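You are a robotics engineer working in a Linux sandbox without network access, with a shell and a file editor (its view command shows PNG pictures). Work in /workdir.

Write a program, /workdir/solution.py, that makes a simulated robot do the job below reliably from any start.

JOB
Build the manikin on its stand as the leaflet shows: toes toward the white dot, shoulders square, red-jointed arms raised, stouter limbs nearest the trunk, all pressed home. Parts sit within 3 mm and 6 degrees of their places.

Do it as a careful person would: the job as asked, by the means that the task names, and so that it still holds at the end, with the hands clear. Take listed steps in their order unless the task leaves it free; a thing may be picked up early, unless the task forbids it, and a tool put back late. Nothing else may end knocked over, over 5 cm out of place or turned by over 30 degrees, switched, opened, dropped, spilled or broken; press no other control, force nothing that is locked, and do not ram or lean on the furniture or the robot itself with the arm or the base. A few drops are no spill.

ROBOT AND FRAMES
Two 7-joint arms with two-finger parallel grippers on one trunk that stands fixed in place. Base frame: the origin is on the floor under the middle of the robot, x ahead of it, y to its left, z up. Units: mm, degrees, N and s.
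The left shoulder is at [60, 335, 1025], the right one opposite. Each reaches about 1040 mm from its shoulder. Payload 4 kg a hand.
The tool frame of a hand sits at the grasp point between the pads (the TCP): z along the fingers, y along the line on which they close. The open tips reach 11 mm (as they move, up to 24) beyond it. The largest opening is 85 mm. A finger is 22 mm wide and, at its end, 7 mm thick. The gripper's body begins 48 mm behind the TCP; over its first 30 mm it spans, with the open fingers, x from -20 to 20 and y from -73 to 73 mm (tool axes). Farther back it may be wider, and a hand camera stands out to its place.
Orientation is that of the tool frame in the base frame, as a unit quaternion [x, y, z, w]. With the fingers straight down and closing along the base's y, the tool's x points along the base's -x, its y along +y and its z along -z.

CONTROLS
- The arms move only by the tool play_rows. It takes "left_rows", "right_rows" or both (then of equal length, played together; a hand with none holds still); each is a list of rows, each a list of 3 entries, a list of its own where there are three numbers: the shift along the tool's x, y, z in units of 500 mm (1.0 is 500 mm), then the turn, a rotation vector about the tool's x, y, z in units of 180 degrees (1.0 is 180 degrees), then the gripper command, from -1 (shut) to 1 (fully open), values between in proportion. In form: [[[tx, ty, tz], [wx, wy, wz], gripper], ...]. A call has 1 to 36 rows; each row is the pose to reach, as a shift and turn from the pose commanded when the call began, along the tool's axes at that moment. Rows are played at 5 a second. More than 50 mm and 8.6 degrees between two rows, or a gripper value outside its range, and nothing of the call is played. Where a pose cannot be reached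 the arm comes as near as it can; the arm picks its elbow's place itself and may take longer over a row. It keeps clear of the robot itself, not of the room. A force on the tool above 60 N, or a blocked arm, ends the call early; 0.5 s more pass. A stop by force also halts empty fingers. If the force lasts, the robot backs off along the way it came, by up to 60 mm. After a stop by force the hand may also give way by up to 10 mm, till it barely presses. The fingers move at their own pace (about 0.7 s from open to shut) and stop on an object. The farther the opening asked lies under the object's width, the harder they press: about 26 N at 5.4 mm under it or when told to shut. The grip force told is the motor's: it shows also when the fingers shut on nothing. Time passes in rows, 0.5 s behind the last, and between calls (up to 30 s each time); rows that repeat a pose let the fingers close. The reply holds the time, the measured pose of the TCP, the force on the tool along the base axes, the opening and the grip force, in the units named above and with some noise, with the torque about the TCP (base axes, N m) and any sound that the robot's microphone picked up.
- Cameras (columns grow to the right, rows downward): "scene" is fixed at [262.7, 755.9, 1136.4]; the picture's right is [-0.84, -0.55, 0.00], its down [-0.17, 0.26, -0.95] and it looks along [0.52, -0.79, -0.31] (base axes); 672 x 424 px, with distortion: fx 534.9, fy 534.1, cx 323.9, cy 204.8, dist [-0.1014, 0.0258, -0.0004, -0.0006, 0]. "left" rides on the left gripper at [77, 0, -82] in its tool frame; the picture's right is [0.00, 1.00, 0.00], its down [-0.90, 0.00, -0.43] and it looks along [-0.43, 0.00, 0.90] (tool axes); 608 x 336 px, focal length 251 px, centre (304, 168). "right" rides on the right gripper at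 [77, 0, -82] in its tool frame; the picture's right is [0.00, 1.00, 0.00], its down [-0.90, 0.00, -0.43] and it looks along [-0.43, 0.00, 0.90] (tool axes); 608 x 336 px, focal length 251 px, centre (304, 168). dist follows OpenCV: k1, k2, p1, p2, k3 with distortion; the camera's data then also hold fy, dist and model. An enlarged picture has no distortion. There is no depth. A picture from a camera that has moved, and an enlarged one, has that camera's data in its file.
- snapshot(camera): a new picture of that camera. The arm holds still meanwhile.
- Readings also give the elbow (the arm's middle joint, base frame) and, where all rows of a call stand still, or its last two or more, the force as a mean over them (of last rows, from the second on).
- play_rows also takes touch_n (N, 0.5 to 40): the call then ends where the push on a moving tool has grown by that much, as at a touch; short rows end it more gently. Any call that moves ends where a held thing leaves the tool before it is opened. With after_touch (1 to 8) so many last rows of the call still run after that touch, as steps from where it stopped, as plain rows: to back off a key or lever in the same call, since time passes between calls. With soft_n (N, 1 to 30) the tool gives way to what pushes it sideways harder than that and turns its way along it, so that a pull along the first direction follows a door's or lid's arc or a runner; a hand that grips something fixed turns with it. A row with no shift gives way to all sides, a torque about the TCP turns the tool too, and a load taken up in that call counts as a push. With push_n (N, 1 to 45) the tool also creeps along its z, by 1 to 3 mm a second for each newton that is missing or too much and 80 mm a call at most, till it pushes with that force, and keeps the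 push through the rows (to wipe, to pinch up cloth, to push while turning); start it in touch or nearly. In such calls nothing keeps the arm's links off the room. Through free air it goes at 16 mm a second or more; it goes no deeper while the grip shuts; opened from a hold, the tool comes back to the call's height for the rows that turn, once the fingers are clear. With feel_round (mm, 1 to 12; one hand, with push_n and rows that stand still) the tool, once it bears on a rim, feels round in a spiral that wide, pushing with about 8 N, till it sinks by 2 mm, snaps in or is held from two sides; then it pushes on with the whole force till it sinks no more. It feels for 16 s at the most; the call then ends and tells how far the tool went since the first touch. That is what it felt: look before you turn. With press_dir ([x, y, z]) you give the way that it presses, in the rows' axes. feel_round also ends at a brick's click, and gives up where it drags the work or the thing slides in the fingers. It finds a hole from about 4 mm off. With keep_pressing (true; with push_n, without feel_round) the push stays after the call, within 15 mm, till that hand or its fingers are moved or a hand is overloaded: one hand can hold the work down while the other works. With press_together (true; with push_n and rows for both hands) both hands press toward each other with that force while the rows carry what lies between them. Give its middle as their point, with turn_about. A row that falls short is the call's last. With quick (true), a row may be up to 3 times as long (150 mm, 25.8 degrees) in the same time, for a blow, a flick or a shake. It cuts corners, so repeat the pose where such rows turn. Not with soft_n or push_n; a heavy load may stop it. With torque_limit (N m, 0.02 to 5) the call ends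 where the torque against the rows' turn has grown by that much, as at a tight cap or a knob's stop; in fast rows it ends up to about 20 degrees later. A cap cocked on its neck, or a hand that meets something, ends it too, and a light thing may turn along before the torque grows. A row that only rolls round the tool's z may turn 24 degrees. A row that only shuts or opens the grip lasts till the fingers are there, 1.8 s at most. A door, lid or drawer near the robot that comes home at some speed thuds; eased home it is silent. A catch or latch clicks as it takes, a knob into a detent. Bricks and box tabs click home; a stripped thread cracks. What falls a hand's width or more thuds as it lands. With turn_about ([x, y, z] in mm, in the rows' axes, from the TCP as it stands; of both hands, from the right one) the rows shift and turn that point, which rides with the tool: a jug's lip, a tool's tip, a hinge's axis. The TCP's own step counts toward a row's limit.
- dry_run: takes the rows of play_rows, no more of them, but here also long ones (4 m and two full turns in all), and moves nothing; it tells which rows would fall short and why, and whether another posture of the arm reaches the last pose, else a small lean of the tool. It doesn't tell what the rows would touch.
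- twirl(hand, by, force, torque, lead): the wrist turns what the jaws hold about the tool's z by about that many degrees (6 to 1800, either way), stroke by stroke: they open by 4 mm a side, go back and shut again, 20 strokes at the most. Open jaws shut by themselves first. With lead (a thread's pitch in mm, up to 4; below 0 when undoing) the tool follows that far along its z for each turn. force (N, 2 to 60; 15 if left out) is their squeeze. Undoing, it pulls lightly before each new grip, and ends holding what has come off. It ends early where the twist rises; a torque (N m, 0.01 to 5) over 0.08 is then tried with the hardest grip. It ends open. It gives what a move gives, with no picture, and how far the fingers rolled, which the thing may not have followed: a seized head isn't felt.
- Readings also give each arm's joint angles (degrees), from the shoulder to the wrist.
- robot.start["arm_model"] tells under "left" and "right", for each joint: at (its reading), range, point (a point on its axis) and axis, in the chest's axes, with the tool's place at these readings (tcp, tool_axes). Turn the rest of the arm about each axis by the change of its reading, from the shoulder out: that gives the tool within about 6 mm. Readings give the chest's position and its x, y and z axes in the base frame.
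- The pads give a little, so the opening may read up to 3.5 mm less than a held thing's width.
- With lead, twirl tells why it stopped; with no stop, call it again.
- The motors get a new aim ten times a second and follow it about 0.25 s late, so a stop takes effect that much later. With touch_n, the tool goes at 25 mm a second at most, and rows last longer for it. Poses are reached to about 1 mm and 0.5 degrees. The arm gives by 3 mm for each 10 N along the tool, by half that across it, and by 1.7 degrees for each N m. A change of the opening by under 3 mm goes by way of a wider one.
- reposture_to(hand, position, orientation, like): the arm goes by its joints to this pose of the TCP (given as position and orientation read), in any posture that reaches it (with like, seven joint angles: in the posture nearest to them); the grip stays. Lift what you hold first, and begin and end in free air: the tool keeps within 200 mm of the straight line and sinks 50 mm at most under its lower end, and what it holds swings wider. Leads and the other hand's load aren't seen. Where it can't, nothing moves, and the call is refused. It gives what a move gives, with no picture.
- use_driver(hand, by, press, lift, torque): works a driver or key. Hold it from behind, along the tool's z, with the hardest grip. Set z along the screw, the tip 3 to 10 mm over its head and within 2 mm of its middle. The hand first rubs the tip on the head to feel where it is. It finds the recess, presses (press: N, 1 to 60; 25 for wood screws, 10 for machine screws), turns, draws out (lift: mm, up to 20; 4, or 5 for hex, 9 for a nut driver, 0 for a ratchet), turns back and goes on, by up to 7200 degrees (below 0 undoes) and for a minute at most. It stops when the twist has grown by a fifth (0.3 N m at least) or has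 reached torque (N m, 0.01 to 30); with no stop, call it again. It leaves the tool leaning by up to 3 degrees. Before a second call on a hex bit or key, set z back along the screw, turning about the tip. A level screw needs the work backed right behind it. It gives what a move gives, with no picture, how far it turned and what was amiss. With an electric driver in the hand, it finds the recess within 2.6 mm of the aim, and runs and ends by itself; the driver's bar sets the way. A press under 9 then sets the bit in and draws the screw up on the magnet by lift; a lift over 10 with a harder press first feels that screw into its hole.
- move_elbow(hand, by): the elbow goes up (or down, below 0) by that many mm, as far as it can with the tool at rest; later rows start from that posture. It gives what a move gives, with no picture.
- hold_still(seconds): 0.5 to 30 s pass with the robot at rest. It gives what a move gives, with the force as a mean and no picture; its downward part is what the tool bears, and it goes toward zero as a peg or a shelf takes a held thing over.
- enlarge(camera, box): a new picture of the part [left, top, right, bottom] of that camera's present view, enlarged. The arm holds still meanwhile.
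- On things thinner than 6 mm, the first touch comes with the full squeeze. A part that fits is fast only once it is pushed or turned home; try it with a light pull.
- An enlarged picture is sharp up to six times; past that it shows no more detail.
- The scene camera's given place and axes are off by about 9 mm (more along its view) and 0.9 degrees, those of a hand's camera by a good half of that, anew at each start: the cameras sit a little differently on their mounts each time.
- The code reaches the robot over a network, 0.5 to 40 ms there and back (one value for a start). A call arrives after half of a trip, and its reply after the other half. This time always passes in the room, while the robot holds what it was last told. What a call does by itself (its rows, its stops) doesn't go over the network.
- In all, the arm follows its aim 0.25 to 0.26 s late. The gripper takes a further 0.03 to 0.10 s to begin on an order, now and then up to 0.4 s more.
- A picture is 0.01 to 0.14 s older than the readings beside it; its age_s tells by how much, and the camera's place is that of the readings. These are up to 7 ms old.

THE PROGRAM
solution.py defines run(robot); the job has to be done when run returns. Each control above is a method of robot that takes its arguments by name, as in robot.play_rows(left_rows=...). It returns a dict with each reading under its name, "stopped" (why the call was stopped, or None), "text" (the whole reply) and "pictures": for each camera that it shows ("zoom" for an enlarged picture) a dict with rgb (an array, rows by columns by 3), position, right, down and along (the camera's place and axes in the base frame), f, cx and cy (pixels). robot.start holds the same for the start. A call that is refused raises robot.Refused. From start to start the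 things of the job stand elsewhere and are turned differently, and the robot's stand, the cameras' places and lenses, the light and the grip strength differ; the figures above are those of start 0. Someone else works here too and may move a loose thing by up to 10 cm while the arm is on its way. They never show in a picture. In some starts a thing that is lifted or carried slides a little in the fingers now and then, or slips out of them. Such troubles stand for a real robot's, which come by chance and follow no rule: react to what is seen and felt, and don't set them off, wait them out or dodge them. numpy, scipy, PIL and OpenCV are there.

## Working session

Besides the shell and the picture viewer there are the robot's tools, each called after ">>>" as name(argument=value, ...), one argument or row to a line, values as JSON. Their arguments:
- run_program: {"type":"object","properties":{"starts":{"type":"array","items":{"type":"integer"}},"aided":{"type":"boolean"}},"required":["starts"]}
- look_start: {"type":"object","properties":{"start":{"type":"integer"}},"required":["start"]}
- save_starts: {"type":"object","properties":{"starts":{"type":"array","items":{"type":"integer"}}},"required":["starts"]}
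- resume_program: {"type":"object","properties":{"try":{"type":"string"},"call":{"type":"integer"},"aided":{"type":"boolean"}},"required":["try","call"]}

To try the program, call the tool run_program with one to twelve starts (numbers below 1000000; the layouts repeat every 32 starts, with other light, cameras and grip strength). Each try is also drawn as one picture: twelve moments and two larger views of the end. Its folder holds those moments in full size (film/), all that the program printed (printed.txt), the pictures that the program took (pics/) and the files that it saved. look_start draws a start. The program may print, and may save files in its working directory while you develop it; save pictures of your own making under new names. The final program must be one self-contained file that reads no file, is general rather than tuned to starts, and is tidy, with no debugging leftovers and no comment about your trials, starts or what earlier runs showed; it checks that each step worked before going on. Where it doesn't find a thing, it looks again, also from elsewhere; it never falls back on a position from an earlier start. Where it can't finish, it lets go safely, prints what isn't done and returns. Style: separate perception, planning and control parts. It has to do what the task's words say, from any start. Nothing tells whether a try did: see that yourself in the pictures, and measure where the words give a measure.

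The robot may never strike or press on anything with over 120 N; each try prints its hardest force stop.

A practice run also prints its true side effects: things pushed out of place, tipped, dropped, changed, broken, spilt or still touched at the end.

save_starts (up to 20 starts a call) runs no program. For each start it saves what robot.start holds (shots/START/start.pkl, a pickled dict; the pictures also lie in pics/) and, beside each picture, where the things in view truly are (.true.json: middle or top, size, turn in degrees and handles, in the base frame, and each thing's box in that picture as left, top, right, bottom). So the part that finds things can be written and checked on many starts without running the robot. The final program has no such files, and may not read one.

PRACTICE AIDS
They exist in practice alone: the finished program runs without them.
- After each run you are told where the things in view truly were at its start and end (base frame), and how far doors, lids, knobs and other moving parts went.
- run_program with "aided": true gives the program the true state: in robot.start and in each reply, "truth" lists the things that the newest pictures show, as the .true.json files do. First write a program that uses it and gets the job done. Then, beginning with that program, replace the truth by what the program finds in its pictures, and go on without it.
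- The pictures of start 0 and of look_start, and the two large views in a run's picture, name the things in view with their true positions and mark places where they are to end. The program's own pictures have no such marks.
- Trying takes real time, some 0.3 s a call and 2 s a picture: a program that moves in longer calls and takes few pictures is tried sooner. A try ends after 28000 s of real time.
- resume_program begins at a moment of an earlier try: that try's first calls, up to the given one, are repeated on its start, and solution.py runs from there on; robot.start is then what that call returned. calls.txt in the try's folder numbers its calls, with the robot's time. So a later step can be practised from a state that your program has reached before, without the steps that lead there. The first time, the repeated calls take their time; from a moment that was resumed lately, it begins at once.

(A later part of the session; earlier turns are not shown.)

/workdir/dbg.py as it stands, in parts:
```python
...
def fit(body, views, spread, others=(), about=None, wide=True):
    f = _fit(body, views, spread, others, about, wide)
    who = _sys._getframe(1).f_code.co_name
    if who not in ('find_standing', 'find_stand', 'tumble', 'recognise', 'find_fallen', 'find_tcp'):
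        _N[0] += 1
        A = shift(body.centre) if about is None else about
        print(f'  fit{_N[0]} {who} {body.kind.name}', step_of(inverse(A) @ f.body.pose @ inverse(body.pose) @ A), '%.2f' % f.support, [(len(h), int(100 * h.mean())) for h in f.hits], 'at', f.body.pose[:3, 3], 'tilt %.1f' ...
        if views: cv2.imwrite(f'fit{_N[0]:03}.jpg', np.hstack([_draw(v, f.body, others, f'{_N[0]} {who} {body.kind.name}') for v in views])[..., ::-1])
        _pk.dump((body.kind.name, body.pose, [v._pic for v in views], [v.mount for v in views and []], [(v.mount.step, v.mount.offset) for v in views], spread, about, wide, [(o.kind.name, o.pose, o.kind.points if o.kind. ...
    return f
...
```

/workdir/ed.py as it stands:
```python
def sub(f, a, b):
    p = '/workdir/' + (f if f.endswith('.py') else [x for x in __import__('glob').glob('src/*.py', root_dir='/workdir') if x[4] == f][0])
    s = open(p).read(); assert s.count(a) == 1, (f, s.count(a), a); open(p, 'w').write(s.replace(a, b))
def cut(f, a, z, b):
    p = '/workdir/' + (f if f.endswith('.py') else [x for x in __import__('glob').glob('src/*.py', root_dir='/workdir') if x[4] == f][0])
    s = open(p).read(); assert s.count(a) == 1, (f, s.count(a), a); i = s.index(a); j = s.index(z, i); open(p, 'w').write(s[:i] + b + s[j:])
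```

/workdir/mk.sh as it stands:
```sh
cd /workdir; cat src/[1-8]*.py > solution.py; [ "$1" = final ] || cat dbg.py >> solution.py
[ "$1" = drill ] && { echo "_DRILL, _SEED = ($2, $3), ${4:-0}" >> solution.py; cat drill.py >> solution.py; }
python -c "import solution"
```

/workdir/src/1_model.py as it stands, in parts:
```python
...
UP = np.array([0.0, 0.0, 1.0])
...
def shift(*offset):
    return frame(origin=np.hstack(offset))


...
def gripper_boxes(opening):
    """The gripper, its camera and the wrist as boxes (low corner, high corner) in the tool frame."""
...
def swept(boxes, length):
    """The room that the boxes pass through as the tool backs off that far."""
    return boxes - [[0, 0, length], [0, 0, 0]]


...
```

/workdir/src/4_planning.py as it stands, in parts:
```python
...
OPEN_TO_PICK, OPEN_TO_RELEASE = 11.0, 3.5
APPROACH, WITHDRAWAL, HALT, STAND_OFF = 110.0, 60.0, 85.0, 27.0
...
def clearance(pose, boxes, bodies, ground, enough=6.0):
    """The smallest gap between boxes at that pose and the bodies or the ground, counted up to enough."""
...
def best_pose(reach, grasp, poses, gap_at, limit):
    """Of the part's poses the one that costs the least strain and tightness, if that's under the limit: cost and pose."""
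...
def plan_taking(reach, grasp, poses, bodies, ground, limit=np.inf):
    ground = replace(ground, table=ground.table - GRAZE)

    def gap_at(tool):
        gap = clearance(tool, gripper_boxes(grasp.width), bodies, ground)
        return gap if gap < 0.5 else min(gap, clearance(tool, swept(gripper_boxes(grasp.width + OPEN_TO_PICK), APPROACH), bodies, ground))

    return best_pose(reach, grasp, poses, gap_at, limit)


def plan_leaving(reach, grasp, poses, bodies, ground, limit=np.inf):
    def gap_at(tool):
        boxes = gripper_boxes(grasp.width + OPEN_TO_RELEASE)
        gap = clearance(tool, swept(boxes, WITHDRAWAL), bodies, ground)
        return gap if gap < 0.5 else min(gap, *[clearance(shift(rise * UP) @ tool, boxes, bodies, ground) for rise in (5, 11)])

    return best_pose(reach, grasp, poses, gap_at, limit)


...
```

>>> run_program(
  starts=[96,97,98,99,104,105,110,112,114,115],
  aided=true,
)

```text
start 96: the program ran to its end; ended at 1293 s after 1228 calls; force stops 0; side effects: none; picture: runs/040_start96/film.png
truly, at the start (base frame, mm): manikin stand middle [765.0, -31.0, 753.0], turned -111.0 degrees; manikin hip block middle [745.0, 263.0, 764.0], turned -82.0 degrees; manikin foot middle [665.0, 202.0, 759.0], turned -82.0 degrees; manikin shin middle [757.0, 174.0, 775.0], turned -82.0 degrees; manikin thigh middle [733.0, 353.0, 779.0], turned -82.0 degrees; manikin foot middle [692.0, -207.0, 759.0], turned -95.0 degrees; manikin shin middle [778.0, -224.0, 775.0], turned -95.0 degrees; manikin thigh middle [762.0, -404.0, 779.0], turned -95.0 degrees; manikin waist ball middle [659.0, 302.0, 760.0], turned -82.0 degrees; manikin chest middle [770.0, -314.0, 772.0], turned -95.0 degrees; manikin head middle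 [686.0, -357.0, 767.0], turned -95.0 degrees; manikin upper arm middle [679.0, 154.0, 771.0], turned -82.0 degrees; manikin forearm middle [652.0, 352.0, 768.0], turned -82.0 degrees; manikin hand middle [665.0, 253.0, 762.0], turned -82.0 degrees; manikin upper arm middle [691.0, -307.0, 771.0], turned -95.0 degrees; manikin forearm middle [682.0, -407.0, 768.0], turned -95.0 degrees
truly, at the end (base frame, mm): manikin stand middle [765.0, -31.0, 753.0], turned -111.0 degrees; manikin hip block middle [771.0, -34.0, 876.0], turned -111.0 degrees; manikin foot middle [769.0, -19.0, 769.0], turned -112.0 degrees; manikin shin middle [775.0, -22.0, 797.0], turned -104.0 degrees; manikin thigh middle [775.0, -22.0, 846.0], turned -113.0 degrees; manikin foot middle [760.0, -43.0, 769.0], turned -111.0 degrees; manikin shin middle [766.0, -45.0, 797.0], turned -46.0 degrees; manikin thigh middle [766.0, -45.0, 846.0], turned -26.0 degrees; manikin waist ball middle [771.0, -34.0, 894.0], turned -98.0 degrees; manikin chest middle [771.0, -34.0, 921.0], turned 69.0 degrees; manikin head middle [771.0, -33.0, 956.0], turned -46.0 degrees; manikin upper arm middle [780.0, -9.0, 954.0], turned -133.0 degrees; manikin forearm middle [780.0, -9.0, 988.0], turned -102.0 degrees; manikin hand middle [780.0, -9.0, 1013.0], turned -111.0 degrees; manikin upper arm middle [761.0, -59.0, 954.0], turned 146.0 degrees; manikin forearm middle [761.0, -59.0, 988.0], turned -66.0 degrees
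DROP foot [734. -33. 777.]
Looking again: the foot was let fall.
DROP waist ball [748. -19. 903.]
Looking again: the waist ball was let fall.
Looking again: the waist ball has slid too far in the fingers.
DROP chest [ 755. -118.  939.]
Looking again: the chest was let fall.
DROP head [ 695. -327.  837.]
Looking again: the head was let fall.
DROP upper arm [751. -84. 963.]
Looking again: the upper arm was let fall.
DROP hand [ 745. -141. 1004.]
Looking again: the hand was let fall.
The manikin is built.

start 97: the program ran to its end; ended at 962 s after 866 calls; force stops 0; side effects: none; picture: runs/040_start97/film.png
truly, at the start (base frame, mm): manikin stand middle [755.0, -56.0, 753.0], turned -92.0 degrees; manikin hip block middle [756.0, 286.0, 764.0], turned -81.0 degrees; manikin foot middle [678.0, 222.0, 759.0], turned -81.0 degrees; manikin shin middle [771.0, 197.0, 775.0], turned -81.0 degrees; manikin thigh middle [742.0, 375.0, 779.0], turned -81.0 degrees; manikin foot middle [671.0, -203.0, 759.0], turned -93.0 degrees; manikin shin middle [757.0, -217.0, 775.0], turned -93.0 degrees; manikin thigh middle [748.0, -397.0, 779.0], turned -93.0 degrees; manikin waist ball middle [669.0, 322.0, 760.0], turned -81.0 degrees; manikin chest middle [753.0, -307.0, 772.0], turned -93.0 degrees; manikin head middle [670.0, -353.0, 767.0], turned -93.0 degrees; manikin upper arm middle [693.0, 174.0, 771.0], turned -81.0 degrees; manikin forearm middle [661.0, 372.0, 768.0], turned -81.0 degrees; manikin hand middle [677.0, 273.0, 762.0], turned -81.0 degrees; manikin upper arm middle [673.0, -303.0, 771.0], turned -93.0 degrees; manikin forearm middle [668.0, -403.0, 768.0], turned -93.0 degrees
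truly, at the end (base frame, mm): manikin stand middle [755.0, -56.0, 753.0], turned -92.0 degrees; manikin hip block middle [761.0, -56.0, 876.0], turned -94.0 degrees; manikin foot middle [755.0, -43.0, 769.0], turned -93.0 degrees; manikin shin middle [761.0, -69.0, 797.0], turned -103.0 degrees; manikin thigh middle [762.0, -44.0, 846.0], turned -113.0 degrees; manikin foot middle [754.0, -68.0, 769.0], turned -93.0 degrees; manikin shin middle [762.0, -44.0, 797.0], turned 1.0 degrees; manikin thigh middle [761.0, -69.0, 846.0], turned -5.0 degrees; manikin waist ball middle [617.0, 123.0, 748.0], turned -71.0 degrees; manikin chest middle [753.0, -307.0, 772.0], turned -93.0 degrees; manikin head middle [671.0, -352.0, 767.0], turned -93.0 degrees; manikin upper arm middle [694.0, 174.0, 771.0], turned -81.0 degrees; manikin forearm middle [663.0, 372.0, 768.0], turned -81.0 degrees; manikin hand middle [678.0, 273.0, 762.0], turned -81.0 degrees; manikin upper arm middle [673.0, -303.0, 771.0], turned -93.0 degrees; manikin forearm middle [668.0, -402.0, 768.0], turned -93.0 degrees
DROP shin [734. -78. 807.]
Looking again: the shin was let fall.
Looking again: the shin slipped out of the fingers.
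DROP waist ball [745.  25. 916.]
Looking again: the waist ball was let fall.
Looking again: the waist ball has slid too far in the fingers.
Looking again: the waist ball was put down to be taken anew.
Looking again: the waist ball has slid too far in the fingers.
Looking again: the waist ball was put down to be taken anew.
Looking again: the waist ball has slid too far in the fingers.
Not done: one waist ball is not mounted; one chest is not mounted; one head is not mounted; one upper arm is not mounted; one upper arm is not mounted; one forearm is not mounted; one forearm is not mounted; one hand is not mounted; one hand is not mounted.

start 98: the program ran to its end; ended at 1112 s after 935 calls; force stops 0; side effects: none; picture: runs/040_start98/film.png
truly, at the start (base frame, mm): manikin stand middle [736.0, -30.0, 753.0], turned -79.0 degrees; manikin hip block middle [752.0, 282.0, 764.0], turned -99.0 degrees; manikin foot middle [657.0, 247.0, 759.0], turned -99.0 degrees; manikin shin middle [737.0, 193.0, 775.0], turned -99.0 degrees; manikin thigh middle [766.0, 371.0, 779.0], turned -99.0 degrees; manikin foot middle [686.0, -188.0, 759.0], turned -89.0 degrees; manikin shin middle [773.0, -196.0, 775.0], turned -89.0 degrees; manikin thigh middle [778.0, -376.0, 779.0], turned -89.0 degrees; manikin waist ball middle [681.0, 344.0, 760.0], turned -99.0 degrees; manikin chest middle [776.0, -286.0, 772.0], turned -89.0 degrees; manikin head middle [697.0, -338.0, 767.0], turned -89.0 degrees; manikin upper arm middle [656.0, 196.0, 771.0], turned -99.0 degrees; manikin forearm middle [689.0, 394.0, 768.0], turned -99.0 degrees; manikin hand middle [673.0, 295.0, 762.0], turned -99.0 degrees; manikin upper arm middle [696.0, -288.0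, 771.0], turned -89.0 degrees; manikin forearm middle [698.0, -388.0, 768.0], turned -89.0 degrees
truly, at the end (base frame, mm): manikin stand middle [736.0, -30.0, 753.0], turned -79.0 degrees; manikin hip block middle [742.0, -29.0, 876.0], turned -78.0 degrees; manikin foot middle [733.0, -18.0, 769.0], turned -79.0 degrees; manikin shin middle [740.0, -16.0, 797.0], turned -158.0 degrees; manikin thigh middle [740.0, -16.0, 846.0], turned -168.0 degrees; manikin foot middle [737.0, -42.0, 769.0], turned -78.0 degrees; manikin shin middle [744.0, -41.0, 797.0], turned -77.0 degrees; manikin thigh middle [744.0, -41.0, 846.0], turned -67.0 degrees; manikin waist ball middle [742.0, -29.0, 894.0], turned -144.0 degrees; manikin chest middle [742.0, -29.0, 921.0], turned -78.0 degrees; manikin head middle [742.0, -28.0, 954.0], turned -39.0 degrees; manikin upper arm middle [737.0, -3.0, 954.0], turned -168.0 degrees; manikin forearm middle [737.0, -3.0, 988.0], turned -137.0 degrees; manikin hand middle [737.0, -3.0, 1013.0], turned -79.0 degrees; manikin upper arm middle [747.0, -55.0, 954.0], turned -7.0 degrees; manikin forearm middle [747.0, -55.0, 988.0], turned -56.0 degrees
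DROP foot [ 721. -125.  789.]
Looking again: the foot was let fall.
Looking again: the foot was laid out for a better grasp.
DROP foot [736. -42. 778.]
Looking again: the foot was let fall.
DROP head [ 727. -113.  979.]
Looking again: the head was let fall.
The manikin is built.

start 99: the program ran to its end; ended at 1287 s after 1220 calls; force stops 0; side effects: none; picture: runs/040_start99/film.png
truly, at the start (base frame, mm): manikin stand middle [738.0, -55.0, 753.0], turned -90.0 degrees; manikin hip block middle [760.0, 276.0, 764.0], turned -75.0 degrees; manikin foot middle [689.0, 205.0, 759.0], turned -75.0 degrees; manikin shin middle [783.0, 189.0, 775.0], turned -75.0 degrees; manikin thigh middle [737.0, 363.0, 779.0], turned -75.0 degrees; manikin foot middle [648.0, -203.0, 759.0], turned -82.0 degrees; manikin shin middle [736.0, -200.0, 775.0], turned -82.0 degrees; manikin thigh middle [762.0, -378.0, 779.0], turned -82.0 degrees; manikin waist ball middle [670.0, 304.0, 760.0], turned -75.0 degrees; manikin chest middle [749.0, -289.0, 772.0], turned -82.0 degrees; manikin head middle [677.0, -351.0, 767.0], turned -82.0 degrees; manikin upper arm middle [708.0, 158.0, 771.0], turned -75.0 degrees; manikin forearm middle [657.0, 352.0, 768.0], turned -75.0 degrees; manikin hand middle [683.0, 255.0, 762.0], turned -75.0 degrees; manikin upper arm middle [670.0, -301.0, 771.0], turned -82.0 degrees; manikin forearm middle [684.0, -400.0, 768.0], turned -82.0 degrees
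truly, at the end (base frame, mm): manikin stand middle [737.0, -54.0, 753.0], turned -90.0 degrees; manikin hip block middle [743.0, -54.0, 876.0], turned -89.0 degrees; manikin foot middle [736.0, -42.0, 769.0], turned -89.0 degrees; manikin shin middle [743.0, -42.0, 797.0], turned -145.0 degrees; manikin thigh middle [743.0, -42.0, 846.0], turned 84.0 degrees; manikin foot middle [736.0, -67.0, 769.0], turned -89.0 degrees; manikin shin middle [743.0, -67.0, 797.0], turned -71.0 degrees; manikin thigh middle [743.0, -67.0, 846.0], turned -58.0 degrees; manikin waist ball middle [743.0, -54.0, 894.0], turned -131.0 degrees; manikin chest middle [743.0, -54.0, 921.0], turned -88.0 degrees; manikin head middle [743.0, -54.0, 955.0], turned -60.0 degrees; manikin upper arm middle [742.0, -28.0, 954.0], turned -125.0 degrees; manikin forearm middle [742.0, -28.0, 988.0], turned -127.0 degrees; manikin hand middle [742.0, -28.0, 1013.0], turned -89.0 degrees; manikin upper arm middle [744.0, -81.0, 954.0], turned 156.0 degrees; manikin forearm middle [744.0, -81.0, 988.0], turned -52.0 degrees
DROP foot [736. -68. 778.]
Looking again: the foot was let fall.
DROP thigh [743. -42. 852.]
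Looking again: the thigh was let fall.
DROP waist ball [671. 304. 781.]
Looking again: the waist ball was let fall.
Looking again: the upper arm slipped out of the fingers.
DROP upper arm [ 728. -232.  820.]
Looking again: the upper arm was let fall.
TWIST hand -9
Looking again: the stand may have turned with the hand.
The manikin is built.

start 104: the program ran to its end; ended at 660 s after 611 calls; force stops 0; side effects: mk hips on the floor; picture: runs/040_start104/film.png
truly, at the start (base frame, mm): manikin stand middle [743.0, -2.0, 753.0], turned -89.0 degrees; manikin hip block middle [740.0, 281.0, 764.0], turned -78.0 degrees; manikin foot middle [665.0, 214.0, 759.0], turned -78.0 degrees; manikin shin middle [759.0, 193.0, 775.0], turned -78.0 degrees; manikin thigh middle [722.0, 369.0, 779.0], turned -78.0 degrees; manikin foot middle [660.0, -211.0, 759.0], turned -92.0 degrees; manikin shin middle [747.0, -224.0, 775.0], turned -92.0 degrees; manikin thigh middle [742.0, -404.0, 779.0], turned -92.0 degrees; manikin waist ball middle [652.0, 314.0, 760.0], turned -78.0 degrees; manikin chest middle [744.0, -314.0, 772.0], turned -92.0 degrees; manikin head middle [663.0, -361.0, 767.0], turned -92.0 degrees; manikin upper arm middle [683.0, 167.0, 771.0], turned -78.0 degrees; manikin forearm middle [641.0, 363.0, 768.0], turned -78.0 degrees; manikin hand middle [662.0, 265.0, 762.0], turned -78.0 degrees; manikin upper arm middle [664.0, -311.0, 771.0], turned -92.0 degrees; manikin forearm middle [661.0, -411.0, 768.0], turned -92.0 degrees
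truly, at the end (base frame, mm): manikin stand middle [740.0, 0.0, 753.0], turned -90.0 degrees; manikin foot middle [739.0, -13.0, 769.0], turned -91.0 degrees; manikin shin middle [746.0, 12.0, 797.0], turned -98.0 degrees; manikin thigh middle [746.0, 12.0, 846.0], turned -108.0 degrees; manikin foot middle [739.0, 12.0, 769.0], turned -90.0 degrees; manikin shin middle [746.0, -13.0, 797.0], turned 14.0 degrees; manikin thigh middle [746.0, -13.0, 846.0], turned -2.0 degrees; manikin waist ball middle [652.0, 314.0, 760.0], turned -78.0 degrees; manikin chest middle [744.0, -314.0, 772.0], turned -92.0 degrees; manikin head middle [663.0, -361.0, 767.0], turned -92.0 degrees; manikin upper arm middle [683.0, 167.0, 771.0], turned -78.0 degrees; manikin forearm middle [641.0, 363.0, 768.0], turned -78.0 degrees; manikin hand middle [662.0, 265.0, 762.0], turned -78.0 degrees; manikin upper arm middle [664.0, -311.0, 771.0], turned -92.0 degrees; manikin forearm middle [661.0, -411.0, 768.0], turned -92.0 degrees; manikin hand middle [666.0, -261.0, 762.0], turned -92.0 degrees
DROP foot [665. 214. 781.]
Looking again: the foot was let fall.
DROP shin [731. -98. 815.]
Looking again: the shin was let fall.
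DROP hip block [718.   2. 891.]
Looking again: the hip block was let fall.
Looking again: no hip block is to be seen.
Not done: one hip block is not mounted; one waist ball is not mounted; one chest is not mounted; one head is not mounted; one upper arm is not mounted; one upper arm is not mounted; one forearm is not mounted; one forearm is not mounted; one hand is not mounted; one hand is not mounted.

start 105: the program ran to its end; ended at 1515 s after 1373 calls; force stops 0; side effects: none; picture: runs/040_start105/film.png
truly, at the start (base frame, mm): manikin stand middle [764.0, 11.0, 753.0], turned -122.0 degrees; manikin hip block middle [767.0, 282.0, 764.0], turned -93.0 degrees; manikin foot middle [678.0, 236.0, 759.0], turned -93.0 degrees; manikin shin middle [763.0, 192.0, 775.0], turned -93.0 degrees; manikin thigh middle [771.0, 372.0, 779.0], turned -93.0 degrees; manikin foot middle [649.0, -212.0, 759.0], turned -78.0 degrees; manikin shin middle [736.0, -204.0, 775.0], turned -78.0 degrees; manikin thigh middle [774.0, -380.0, 779.0], turned -78.0 degrees; manikin waist ball middle [690.0, 336.0, 760.0], turned -93.0 degrees; manikin chest middle [755.0, -292.0, 772.0], turned -78.0 degrees; manikin head middle [687.0, -358.0, 767.0], turned -78.0 degrees; manikin upper arm middle [683.0, 186.0, 771.0], turned -93.0 degrees; manikin forearm middle [692.0, 386.0, 768.0], turned -93.0 degrees; manikin hand middle [688.0, 286.0, 762.0], turned -93.0 degrees; manikin upper arm middle [677.0, -309.0, 771.0], turned -78.0 degrees; manikin forearm middle [697.0, -406.0, 768.0], turned -78.0 degrees
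truly, at the end (base frame, mm): manikin stand middle [764.0, 11.0, 753.0], turned -122.0 degrees; manikin hip block middle [769.0, 8.0, 876.0], turned -122.0 degrees; manikin foot middle [757.0, 1.0, 769.0], turned -122.0 degrees; manikin shin middle [776.0, 18.0, 797.0], turned -88.0 degrees; manikin thigh middle [776.0, 19.0, 846.0], turned -115.0 degrees; manikin foot middle [770.0, 22.0, 769.0], turned -122.0 degrees; manikin shin middle [763.0, -3.0, 797.0], turned -40.0 degrees; manikin thigh middle [763.0, -3.0, 846.0], turned -40.0 degrees; manikin waist ball middle [769.0, 8.0, 894.0], turned -163.0 degrees; manikin chest middle [769.0, 8.0, 921.0], turned -123.0 degrees; manikin head middle [769.0, 8.0, 954.0], turned -14.0 degrees; manikin upper arm middle [783.0, 31.0, 954.0], turned -155.0 degrees; manikin forearm middle [755.0, -14.0, 988.0], turned 52.0 degrees; manikin hand middle [783.0, 31.0, 1013.0], turned -123.0 degrees; manikin upper arm middle [755.0, -14.0, 954.0], turned -20.0 degrees; manikin forearm middle [783.0, 31.0, 988.0], turned -52.0 degrees
DROP foot [740. -83. 790.]
Looking again: the foot was let fall.
Looking again: the foot is not where it was.
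DROP foot [645. -71. 771.]
Looking again: the foot was let fall.
Looking again: the foot was laid out for a better grasp.
DROP shin [763. 193. 797.]
Looking again: the shin was let fall.
DROP thigh [746. -86. 863.]
Looking again: the thigh was let fall.
DROP waist ball [690. 336. 782.]
Looking again: the waist ball was let fall.
DROP head [ 716. -232.  838.]
Looking again: the head was let fall.
DROP forearm [741.  70. 940.]
Looking again: the forearm was let fall.
DROP forearm [729.  -7. 999.]
Looking again: the forearm was let fall.
The manikin is built.

start 110: the program ran to its end; ended at 1115 s after 1038 calls; force stops 0; side effects: none; picture: runs/040_start110/film.png
truly, at the start (base frame, mm): manikin stand middle [731.0, -47.0, 753.0], turned -97.0 degrees; manikin hip block middle [740.0, 280.0, 764.0], turned -75.0 degrees; manikin foot middle [669.0, 209.0, 759.0], turned -75.0 degrees; manikin shin middle [763.0, 193.0, 775.0], turned -75.0 degrees; manikin thigh middle [716.0, 367.0, 779.0], turned -75.0 degrees; manikin foot middle [648.0, -206.0, 759.0], turned -77.0 degrees; manikin shin middle [736.0, -197.0, 775.0], turned -77.0 degrees; manikin thigh middle [775.0, -372.0, 779.0], turned -77.0 degrees; manikin waist ball middle [649.0, 307.0, 760.0], turned -75.0 degrees; manikin chest middle [755.0, -285.0, 772.0], turned -77.0 degrees; manikin head middle [688.0, -351.0, 767.0], turned -77.0 degrees; manikin upper arm middle [689.0, 162.0, 771.0], turned -75.0 degrees; manikin forearm middle [636.0, 355.0, 768.0], turned -75.0 degrees; manikin hand middle [662.0, 259.0, 762.0], turned -75.0 degrees; manikin upper arm middle [677.0, -302.0, 771.0], turned -77.0 degrees; manikin forearm middle [699.0, -400.0, 768.0],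 turned -77.0 degrees
truly, at the end (base frame, mm): manikin stand middle [731.0, -47.0, 753.0], turned -97.0 degrees; manikin hip block middle [737.0, -48.0, 876.0], turned -97.0 degrees; manikin foot middle [731.0, -34.0, 769.0], turned -97.0 degrees; manikin shin middle [738.0, -35.0, 797.0], turned 59.0 degrees; manikin thigh middle [738.0, -35.0, 846.0], turned -102.0 degrees; manikin foot middle [728.0, -59.0, 769.0], turned -96.0 degrees; manikin shin middle [735.0, -60.0, 797.0], turned -65.0 degrees; manikin thigh middle [735.0, -60.0, 846.0], turned -4.0 degrees; manikin waist ball middle [737.0, -48.0, 894.0], turned -143.0 degrees; manikin chest middle [737.0, -48.0, 921.0], turned -97.0 degrees; manikin head middle [737.0, -48.0, 955.0], turned -54.0 degrees; manikin upper arm middle [740.0, -21.0, 954.0], turned -174.0 degrees; manikin forearm middle [740.0, -21.0, 988.0], turned -102.0 degrees; manikin hand middle [740.0, -21.0, 1013.0], turned 83.0 degrees; manikin forearm middle [734.0, -74.0, 988.0], turned -45.0 degrees; manikin hand middle [733.0, -74.0, 1013.0], turned -98.0 degrees
DROP shin [721.  48. 816.]
Looking again: the shin was let fall.
DROP upper arm [724.  61. 852.]
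Looking again: the upper arm was let fall.
DROP hand [663. 258. 786.]
Looking again: the hand was let fall.
TWIST hand -24
DROP hand [ 719.   -4. 1026.]
Looking again: the hand was let fall.
The manikin is built.

start 112: the program ran to its end; ended at 1141 s after 1046 calls; force stops 0; side effects: none; picture: runs/040_start112/film.png
truly, at the start (base frame, mm): manikin stand middle [754.0, 17.0, 753.0], turned -124.0 degrees; manikin hip block middle [759.0, 282.0, 764.0], turned -100.0 degrees; manikin foot middle [664.0, 248.0, 759.0], turned -100.0 degrees; manikin shin middle [743.0, 193.0, 775.0], turned -100.0 degrees; manikin thigh middle [775.0, 370.0, 779.0], turned -100.0 degrees; manikin foot middle [682.0, -193.0, 759.0], turned -94.0 degrees; manikin shin middle [768.0, -209.0, 775.0], turned -94.0 degrees; manikin thigh middle [757.0, -389.0, 779.0], turned -94.0 degrees; manikin waist ball middle [689.0, 345.0, 760.0], turned -100.0 degrees; manikin chest middle [763.0, -299.0, 772.0], turned -94.0 degrees; manikin head middle [680.0, -344.0, 767.0], turned -94.0 degrees; manikin upper arm middle [663.0, 198.0, 771.0], turned -100.0 degrees; manikin forearm middle [698.0, 394.0, 768.0], turned -100.0 degrees; manikin hand middle [680.0, 296.0, 762.0], turned -100.0 degrees; manikin upper arm middle [683.0, -294.0, 771.0], turned -94.0 degrees; manikin forearm middle [677.0, -393.0, 768.0], turned -94.0 degrees
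truly, at the end (base frame, mm): manikin stand middle [754.0, 17.0, 753.0], turned -124.0 degrees; manikin hip block middle [759.0, 14.0, 876.0], turned -124.0 degrees; manikin foot middle [760.0, 28.0, 769.0], turned -124.0 degrees; manikin shin middle [766.0, 24.0, 797.0], turned -114.0 degrees; manikin thigh middle [766.0, 24.0, 846.0], turned 30.0 degrees; manikin foot middle [746.0, 8.0, 769.0], turned -124.0 degrees; manikin shin middle [752.0, 3.0, 797.0], turned -57.0 degrees; manikin thigh middle [752.0, 3.0, 846.0], turned -37.0 degrees; manikin waist ball middle [759.0, 14.0, 894.0], turned 20.0 degrees; manikin chest middle [759.0, 14.0, 921.0], turned -124.0 degrees; manikin head middle [759.0, 14.0, 954.0], turned -68.0 degrees; manikin upper arm middle [773.0, 36.0, 954.0], turned -164.0 degrees; manikin forearm middle [744.0, -8.0, 988.0], turned -133.0 degrees; manikin hand middle [773.0, 36.0, 1013.0], turned -125.0 degrees; manikin upper arm middle [744.0, -8.0, 954.0], turned -41.0 degrees; manikin forearm middle [773.0, 36.0, 988.0], turned -66.0 degrees
DROP foot [739.  43. 778.]
Looking again: the foot was let fall.
DROP thigh [742.  36. 851.]
Looking again: the thigh was let fall.
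DROP waist ball [733.  26. 903.]
Looking again: the waist ball was let fall.
TWIST hand 24
Looking again: the stand may have turned with the hand.
TWIST hand 8
Looking again: the stand may have turned with the hand.
The manikin is built.

start 114: the program ran to its end; ended at 1250 s after 1127 calls; force stops 0; side effects: none; picture: runs/040_start114/film.png
truly, at the start (base frame, mm): manikin stand middle [756.0, -4.0, 753.0], turned -85.0 degrees; manikin hip block middle [754.0, 283.0, 764.0], turned -83.0 degrees; manikin foot middle [673.0, 223.0, 759.0], turned -83.0 degrees; manikin shin middle [764.0, 193.0, 775.0], turned -83.0 degrees; manikin thigh middle [743.0, 372.0, 779.0], turned -83.0 degrees; manikin foot middle [672.0, -204.0, 759.0], turned -96.0 degrees; manikin shin middle [758.0, -223.0, 775.0], turned -96.0 degrees; manikin thigh middle [740.0, -402.0, 779.0], turned -96.0 degrees; manikin waist ball middle [669.0, 323.0, 760.0], turned -83.0 degrees; manikin chest middle [749.0, -312.0, 772.0], turned -96.0 degrees; manikin head middle [664.0, -354.0, 767.0], turned -96.0 degrees; manikin upper arm middle [686.0, 174.0, 771.0], turned -83.0 degrees; manikin forearm middle [663.0, 373.0, 768.0], turned -83.0 degrees; manikin hand middle [674.0, 274.0, 762.0], turned -83.0 degrees; manikin upper arm middle [669.0, -305.0, 771.0], turned -96.0 degrees; manikin forearm middle [660.0, -404.0, 768.0], turned -96.0 degrees
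truly, at the end (base frame, mm): manikin stand middle [756.0, -4.0, 753.0], turned -85.0 degrees; manikin hip block middle [762.0, -3.0, 876.0], turned -85.0 degrees; manikin foot middle [754.0, 8.0, 769.0], turned -85.0 degrees; manikin shin middle [761.0, 9.0, 797.0], turned -148.0 degrees; manikin thigh middle [761.0, 9.0, 846.0], turned -158.0 degrees; manikin foot middle [756.0, -16.0, 769.0], turned -85.0 degrees; manikin shin middle [763.0, -16.0, 797.0], turned -81.0 degrees; manikin thigh middle [763.0, -16.0, 846.0], turned -60.0 degrees; manikin waist ball middle [762.0, -3.0, 894.0], turned -122.0 degrees; manikin chest middle [762.0, -3.0, 921.0], turned -85.0 degrees; manikin head middle [762.0, -3.0, 954.0], turned -70.0 degrees; manikin upper arm middle [759.0, 23.0, 954.0], turned -139.0 degrees; manikin forearm middle [759.0, 23.0, 988.0], turned -107.0 degrees; manikin hand middle [764.0, -30.0, 1013.0], turned -84.0 degrees; manikin forearm middle [764.0, -30.0, 988.0], turned -101.0 degrees; manikin hand middle [759.0, 23.0, 1013.0], turned -84.0 degrees
DROP foot [712. 144. 811.]
Looking again: the foot was let fall.
DROP hip block [753. 216. 831.]
Looking again: the hip block was let fall.
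Looking again: the hip block is not where it was.
DROP forearm [ 751. -114.  787.]
Looking again: the forearm was let fall.
TWIST hand -24
DROP hand [745. 107. 851.]
Looking again: the hand was let fall.
The manikin is built.

start 115: the program ran to its end; ended at 2038 s after 1752 calls; force stops 0; side effects: none; picture: runs/040_start115/film.png
truly, at the start (base frame, mm): manikin stand middle [760.0, -1.0, 753.0], turned -116.0 degrees; manikin hip block middle [743.0, 284.0, 764.0], turned -89.0 degrees; manikin foot middle [656.0, 233.0, 759.0], turned -89.0 degrees; manikin shin middle [744.0, 194.0, 775.0], turned -89.0 degrees; manikin thigh middle [742.0, 374.0, 779.0], turned -89.0 degrees; manikin foot middle [673.0, -211.0, 759.0], turned -84.0 degrees; manikin shin middle [761.0, -211.0, 775.0], turned -84.0 degrees; manikin thigh middle [781.0, -390.0, 779.0], turned -84.0 degrees; manikin waist ball middle [662.0, 333.0, 760.0], turned -89.0 degrees; manikin chest middle [771.0, -301.0, 772.0], turned -84.0 degrees; manikin head middle [697.0, -359.0, 767.0], turned -84.0 degrees; manikin upper arm middle [664.0, 183.0, 771.0], turned -89.0 degrees; manikin forearm middle [661.0, 383.0, 768.0], turned -89.0 degrees; manikin hand middle [663.0, 283.0, 762.0], turned -89.0 degrees; manikin upper arm middle [691.0, -310.0, 771.0], turned -84.0 degrees; manikin forearm middle [703.0, -409.0, 768.0], turned -84.0 degrees
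truly, at the end (base frame, mm): manikin stand middle [760.0, -1.0, 753.0], turned -116.0 degrees; manikin hip block middle [765.0, -4.0, 876.0], turned -116.0 degrees; manikin foot middle [753.0, -12.0, 769.0], turned -116.0 degrees; manikin shin middle [771.0, 7.0, 797.0], turned -105.0 degrees; manikin thigh middle [760.0, -15.0, 846.0], turned -94.0 degrees; manikin foot middle [764.0, 10.0, 769.0], turned -116.0 degrees; manikin shin middle [760.0, -15.0, 797.0], turned -40.0 degrees; manikin thigh middle [771.0, 7.0, 846.0], turned -59.0 degrees; manikin waist ball middle [765.0, -4.0, 894.0], turned -89.0 degrees; manikin chest middle [765.0, -4.0, 921.0], turned 64.0 degrees; manikin head middle [765.0, -4.0, 954.0], turned -59.0 degrees; manikin upper arm middle [777.0, 20.0, 954.0], turned -154.0 degrees; manikin forearm middle [754.0, -28.0, 988.0], turned 42.0 degrees; manikin hand middle [777.0, 20.0, 1013.0], turned -114.0 degrees; manikin upper arm middle [754.0, -28.0, 954.0], turned -18.0 degrees; manikin hand middle [754.0, -28.0, 1013.0], turned -116.0 degrees
DROP foot [728.  -1. 779.]
Looking again: the foot was let fall.
DROP foot [742. -86. 771.]
Looking again: the foot was let fall.
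Looking again: the foot was laid out for a better grasp.
Looking again: the foot was laid out for a better grasp.
DROP foot [ 634. -159.  771.]
Looking again: the foot was let fall.
DROP thigh [753.  91. 861.]
Looking again: the thigh was let fall.
DROP waist ball [749.  79. 917.]
Looking again: the waist ball was let fall.
DROP chest [741.   7. 930.]
Looking again: the chest was let fall.
DROP forearm [759. 104. 914.]
Looking again: the forearm was let fall.
DROP forearm [754.   8. 999.]
Looking again: the forearm was let fall.
TWIST hand 10
Looking again: the hand slipped out of the fingers.
Looking again: the fingers missed the hand.
DROP hand [ 748. -128.  771.]
Looking again: the hand was let fall.
TWIST hand 13
Looking again: the stand may have turned with the hand.
The manikin is built.
```

```bash
cd /workdir; cat off/t30.out; awk '/DROP waist/{f=1} f' runs/040_start97/log.txt | grep -vE "examine|DEV|genexpr|MATS|  id " | cut -c1-220 | head -70
```

```text
3.1768059730529785
left 10.181866522456964 22.428760379959044 [[  0.7    0.69   0.16 764.91]
 [  0.71  -0.7   -0.07  22.07]
 [  0.06   0.16  -0.98 768.33]
 [  0.     0.     0.     1.  ]] [620.   110.   740.87]
[762.63  14.83 746.96] [729.73 -46.67 752.44] 69.74686738159622
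-0.2 -0.4 left -30 10 -90 4.6 1.2
-0.2 -0.4 left -30 10 90 5.0 1.2
-0.6 -0.7 left -45 10 -105 4.8 1.2
-0.6 -0.7 left -45 10 75 5.1 1.2
-0.6 -0.7 left -15 10 -75 4.6 1.2
-0.6 -0.7 left -15 10 105 5.0 1.2
-0.7 -0.8 left 0 10 -60 4.7 1.2
-0.7 -0.8 left 0 10 120 5.1 1.2
-1.1 -0.3 right 60 25 -180 4.4 0.4
-1.1 -0.3 right 60 25 0 0.3 0.4
-1.4 -0.7 right 60 32 -180 4.4 0.4
-1.4 -0.7 right 60 32 0 0.2 0.4
-0.7 -27.4 right 60 18 -180 5.4 0.4
-0.7 -27.4 right 60 18 0 1.2 0.4
5 NONE forearm [850.  21. 746.] [76.  1. -7.] 92 67 11
13 NONE forearm [820. -34. 746.] [ 72. -24.  -7.] 92 -122 15
18 NONE hip block [821. -23. 753.] [ 73. -13.   0.] 98 118 13
79 NONE hand [787.  21. 744.] [51. 51. -8.] 94 -53 12
147 NONE hand [814. -72. 754.] [ 59. -16.   1.] 0 0 15
166 NONE upper arm [828. -30. 747.] [ 72. -26.  -5.] 94 -36 18
Counter({'direct': 139, 'rescue': 55, 'NONE': 6})
DROP waist ball [745.  25. 916.]
Looking again: the waist ball was let fall.
  fit92 lying waist ball [ -0.41   0.31  -0.3    0.     0.   -12.24] 0.94 [(67, 95), (67, 92), (60, 100), (69, 97), (74, 86)] at [633.32   0.95 755.77] tilt 134.0
  fit93 lying waist ball [ 1.02  1.73 -0.02 -0.   -0.   -5.72] 0.70 [(71, 67), (61, 72), (58, 100), (61, 59), (64, 51)] at [629.98  -8.64 756.06] tilt 134.0
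  fit94 lying waist ball [-0.05  0.34  0.23  0.    0.   -0.18] 0.42 [(78, 25), (76, 31), (67, 86), (76, 50), (77, 23)] at [631.78  -3.68 740.11] tilt 0.0
  FALLEN91 [630.  -7. 755.] 5 ['waist ball'] [] ('waist ball', array([631.4,  -3.7, 750.9]), 'tilt 134', 'gap -0.3') cpu 6
  SURVEY wanted {} lying [('waist ball', array([631.,  -4., 751.]), 134)]
  TRUTH waist ball {((630.0, -6.0, 748.0), 11.0)}
STATE 566 7
PLAN waist ball right at [631.  -4. 751.] az 68 88 lean 62 72 w 22.7 cost 2.4 9.1
  fit95 see_part waist ball [ 0.33 -0.54 -0.02 -0.    0.   -0.76] 0.95 [(132, 94)] at [633.71   0.38 755.75] tilt 134.0
  fit96 see_part waist ball [-0.08 -0.05 -0.02 -0.    0.   -0.13] 0.99 [(144, 99)] at [633.64   0.32 755.73] tilt 134.0
  fingers right 0 22.5 23.6 [-0.21 -0.08  0.03] [-28.  87. -62.  99.   6.  -4.  84.] 660.4
  fit97 see_bearers hip block [ 0.98 -0.36  0.03 -0.    0.   -0.  ] 0.99 [(122, 99)] at [761.25 -57.17 860.91] tilt 0.0
  fit98 see_bearers hip block [-0.05 -0.03  0.05 -0.    0.    0.  ] 0.75 [(71, 74)] at [761.21 -57.2  860.93] tilt 0.0
  fit99 register hip block [-0.31  0.78  0.66 -0.    0.   -0.  ] 0.99 [(110, 99)] at [760.9  -56.42 861.54] tilt 0.0
  fit100 see_held waist ball [-0.18  0.49 -1.38 -6.44 -0.51  0.  ] 0.84 [(68, 61), (96, 100)] at [760.36 -84.32 899.15] tilt 6.2
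  fit101 see_held waist ball [-0.11  0.51 -1.33 -6.37 -1.32  0.  ] 0.85 [(67, 64), (96, 98)] at [760.35 -84.15 899.2 ] tilt 6.3
  fit102 see_held waist ball [-0.15  0.5  -1.36 -6.36 -1.29  0.  ] 0.84 [(68, 60), (96, 100)] at [760.35 -84.19 899.18] tilt 6.2
  fit103 see_held waist ball [ -0.33   0.44  -1.47  -7.02 -19.42   0.  ] 0.82 [(66, 56), (96, 100)] at [760.45 -84.62 899.07] tilt 6.7
  fit104 see_held waist ball [-0.14  0.48 -1.26 -6.03 16.69 -0.  ] 0.91 [(67, 77), (95, 100)] at [760.32 -83.91 899.27] tilt 6.5
Looking again: the waist ball has slid too far in the fingers.
  SURVEY wanted {} lying []
STATE 631 7
   >> right 718.8 _p2 stopped in row 15 (right hand): the force on the tool changed by as mu []
  fingers right 29.9 30.2 0.1 [ 0.02 -0.17  0.17] [ 46.  65.  10. 112. -52. -57.  -1.] 720.1
Looking again: the waist ball was put down to be taken anew.
  fit124 lying waist ball [ 0.67  0.74 -0.38 -0.    0.    8.53] 0.92 [(73, 83), (69, 94), (61, 100), (68, 94), (72, 91)] at [ 665.86 -135.01  755.69] tilt 134.0
  fit125 lying waist ball [ 2.1  -0.76 -0.18  0.    0.    1.2 ] 0.63 [(64, 42), (60, 58), (58, 100), (61, 57), (68, 58)] at [ 655.77 -135.87  755.89] tilt 134.0
  fit126 lying waist ball [ 0.69  0.67 -0.12 -0.    0.    1.28] 0.47 [(78, 35), (75, 41), (67, 86), (76, 42), (78, 35)] at [ 660.9  -135.83  739.76] tilt 0.0
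  FALLEN123 [ 659. -138.  755.] 5 ['waist ball'] [] ('waist ball', array([ 660.9, -135.8,  750.8]), 'tilt 134', 'gap -0.4') cpu 5
  SURVEY wanted {} lying [('waist ball', array([ 661., -136.,  751.]), 134)]
  TRUTH waist ball {((658.0, -136.0, 748.0), -70.0)}
STATE 698 7
PLAN waist ball right at [ 661. -136.  751.] az 9 88 lean 44 90 w 22.7 cost 3.6 10.7
  fit127 see_part waist ball [ 0.06 -0.28  0.01  0.   -0.    1.16] 0.97 [(126, 96)] at [ 665.9  -135.19  755.7 ] tilt 134.0
  fit128 see_part waist ball [ 0.24 -0.09  0.03 -0.   -0.   -0.19] 0.96 [(134, 95)] at [ 666.15 -135.3   755.73] tilt 134.0
  fingers right 0 21.9 23.7 [0.15 0.32 0.03] [-11.  67. -53. 112. -45. -56.  64.] 787.9
  fit129 see_bearers hip block [ 1.04 -0.39  0.03 -0.    0.   -0.  ] 0.99 [(122, 99)] at [761.35 -57.11 860.92] tilt 0.0
  fit130 see_bearers hip block [ 0.19  0.31  0.03  0.   -0.    0.  ] 0.97 [(72, 97)] at [761.54 -56.8  860.91] tilt 0.0
  fit131 register hip block [-0.64  0.93  0.96 -0.    0.   -0.  ] 0.98 [(112, 98)] at [760.9  -55.87 861.84] tilt 0.0
  fit132 see_held waist ball [-0.4   0.05 -1.07 -0.05 -0.25  0.  ] 0.97 [(55, 92), (90, 100)] at [761.48 -82.4  896.9 ] tilt 0.2
Looking again: the waist ball has slid too far in the fingers.
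  SURVEY wanted {} lying []
STATE 767 7
   >> right 843.0 _p2 stopped in row 14 (right hand): the force on the tool changed by as mu []
  fingers right 29.4 29.5 0.0 [-0.02 -0.17 -0.15] [-12.  77. -66. 111. -48. -74.  67.] 844.3
Looking again: the waist ball was put down to be taken anew.
  fit152 lying waist ball [ 0.3   0.65 -0.24 -0.    0.   -0.25] 0.88 [(72, 97), (69, 98), (61, 100), (69, 53), (71, 90)] at [ 664.01 -140.77  755.84] tilt 134.0
  fit153 lying waist ball [ 1.74 -0.85 -0.04  0.   -0.    1.45] 0.59 [(63, 52), (61, 57), (58, 100), (61, 22), (68, 64)] at [ 653.88 -140.88  756.03] tilt 134.0
  fit154 lying waist ball [ 0.45  0.74 -0.01 -0.    0.    0.21] 0.47 [(77, 35), (76, 38), (67, 86), (76, 46), (78, 34)] at [ 659.13 -140.66  739.88] tilt 0.0
  fit155 lying waist ball [-0.03 -0.01 -0.2  -0.    0.    2.09] 0.89 [(72, 98), (69, 98), (60, 100), (68, 55), (71, 90)] at [ 664.   -140.82  755.85] tilt 134.0
  fit156 lying waist ball [ 0.24  0.09 -0.    0.    0.    0.07] 0.46 [(77, 37), (76, 34), (67, 85), (76, 46), (78, 30)] at [ 659.12 -140.67  739.88] tilt 0.0
  fit157 lying waist ball [ 0.09  0.1   0.01 -0.    0.   -0.03] 0.48 [(77, 35), (76, 40), (67, 85), (76, 50), (78, 32)] at [ 659.15 -140.64  739.9 ] tilt 0.0
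  fit158 lying waist ball [-0.01 -0.   -0.02  0.    0.   -0.2 ] 0.60 [(68, 54), (61, 57), (58, 100), (61, 27), (64, 64)] at [ 655.23 -144.18  756.03] tilt 134.0
  fit159 lying waist ball [-0.11  0.07 -0.28  0.   -0.    6.28] 0.55 [(63, 55), (61, 60), (59, 100), (66, 34), (72, 30)] at [ 656.16 -136.66  755.77] tilt 134.0
  fit160 lying waist ball [-0.09  0.27  0.    0.    0.   -1.11] 0.47 [(78, 35), (76, 38), (67, 88), (76, 44), (77, 32)] at [ 659.14 -140.63  739.88] tilt 0.0
  FALLEN151 [ 657. -143.  755.] 5 ['waist ball'] [0.87 0.71 0.5  0.6  0.58 0.53] ('waist ball', array([ 659. , -140.8,  751. ]), 'tilt 134', 'gap -0.2') cpu 37
  SURVEY wanted {} lying [('waist ball', array([ 659., -141.,  751.]), 134)]
  TRUTH waist ball {((656.0, -141.0, 748.0), -79.0)}
STATE 836 7
PLAN waist ball left at [ 659. -141.  751.] az -1 -92 lean 62 72 w 22.7 cost 2.4 10.8
  fit161 see_part waist ball [ 0.59 -0.15 -0.   -0.    0.    0.99] 0.93 [(131, 93)] at [ 664.59 -140.89  755.85] tilt 134.0
  fit162 see_part waist ball [-0.24  0.3   0.02 -0.    0.    0.19] 1.00 [(144, 100)] at [ 664.36 -140.57  755.86] tilt 134.0
  fingers left 0 21.7 23.9 [-0.23  0.07  0.13] [  32.   82.  -51.   76.  132.   81. -126.] 932.0
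  fit163 see_bearers hip block [0.95 1.31 0.06 0.   0.   0.  ] 0.96 [(124, 95)] at [761.56 -55.4  860.94] tilt 0.0
  fit164 see_bearers hip block [-0.63 -0.56  0.03 -0.    0.    0.  ] 0.84 [(74, 83)] at [760.93 -55.96 860.91] tilt 0.0
  fit165 register hip block [ 0.03 -0.97  1.32  0.    0.    0.  ] 0.95 [(109, 95)] at [760.96 -56.93 862.2 ] tilt 0.0
  fit166 see_held waist ball [-0.35  0.   -0.54  0.06 -0.33 -0.  ] 0.92 [(62, 90), (85, 92)] at [762.03 -30.48 895.51] tilt 0.5
Looking again: the waist ball has slid too far in the fingers.
```

```bash
cd /workdir && cat t17.py; python - <<'E'
from ed import *
cut('4', "def plan_leaving(", "    return best_pose(reach, grasp, poses, gap_at, limit)\n\n\n@dataclass\nclass Move", """def plan_leaving(reach, grasp, poses, bodies, ground, limit=np.inf):
    shut, opened = gripper_boxes(grasp.width), gripper_boxes(grasp.width + OPEN_TO_RELEASE)

    def gap_at(tool):
        gap = clearance(tool, swept(opened, WITHDRAWAL), bodies, ground)
        return gap if gap < 0.5 else min(gap, *[clearance(shift(rise * UP) @ tool, shut, bodies, ground) for rise in (0, 5, 11)])

""")
sub('dbg.py', "'find_fallen', 'find_tcp')", "'find_fallen', 'find_tcp', 'lying')")
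E
sh mk.sh final
```

```text
# offline planning of whole builds from the saved starts' truth
import sys, json, pickle, time, glob
from solution import *
import solution as S, builtins; print = builtins.print
np.set_printoptions(precision=1, suppress=True, linewidth=170)
KINDS = {k.name: k for k in PARTS + [STAND]}
def world(n):
    st = pickle.load(open(f'shots/{n}/start.pkl', 'rb')); things = {}
    for f in glob.glob(f'shots/{n}/pics/*.true.json'):
        d = json.load(open(f)); d = d if isinstance(d, list) else d.get('things', d)
        for t in d: things[(t['name'], tuple(t.get('centre') or t.get('top')))] = t
    class R: start = st
    arms = {n: Arm(R, n) for n in SIDES}; bodies = []
    for t in things.values():
        k = KINDS.get(t['name'][8:])
        if k:
            R_ = turn('z', t['yaw']); c = np.array(t['centre']); o = c - apply(R_, k.centre); o[2] = 758 if k is STAND else 749
            bodies.append(Body(k, shift(o) @ R_))
    stand = next(b for b in bodies if b.kind is STAND); loose = [b for b in bodies if b is not stand]
    g = Ground(740, stand, [Body(Kind('mat', 180, block((-90, -135, 0), (90, 135, 9))), shift(720, y, 740)) for y in (280, -300)], [Body(PEG, b.pose) for b in loose])
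    return {n: a.reach for n, a in arms.items()}, Figure(stand), loose, g
def show(m): 
    t, l = m.taken @ m.grasp.tool, m.left @ m.grasp.tool
    return f'{m.hand[0]} az {bearing(t[:3,2]):.0f}>{bearing(l[:3,2]):.0f} ln {angle_between(t[:3,2],-UP):.0f} w{m.grasp.width:.0f} c{m.cost:.1f}'
if __name__ == '__main__':
  for n in sys.argv[1:]:
    reaches, fig, loose, g = world(n); out = []
    while fig.open_steps():
        kind, places = fig.open_steps()[0]; parts = [b for b in loose if b.kind is kind]
        if not parts: fig.put(places[0], kind); continue
        m, i = plan_step(reaches, parts, [fig.seat(p) for p in places], fig.bodies + loose, g)
        if m is None: out.append(f'{kind.name} NONE'); fig.put(places[0], kind); continue
        loose.remove(m.part); held = Body(kind, inverse(m.grasp.tool)); above = shift(14 * UP) @ m.left @ m.grasp.tool
        h = halt_before(reaches[m.hand], shift(25 * UP) @ m.taken @ m.grasp.tool, above, m.grasp.width, held, fig.bodies + loose, g)
        fig.put(places[i], kind, 0)
        if m.cost > 5 or (h - above)[2, 3] > 40 or kind is HAND: out.append(f'{kind.name} {show(m)} halt {(h - above)[:3, 3].round()}')
        if kind is HAND:
            for tw in (0, 60):
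                fig.put(places[i], kind, tw); t0 = time.time(); m = plan_turn(reaches, fig.parts[places[i]], -tw, fig.bodies + loose, g); out.append(f'turn{tw} ' + (show(m) if m else 'NONE') + ' %.1fs' % (time.time() - t0))
            fig.put(places[i], kind, 0)
    print(n, ' | '.join(out))
```

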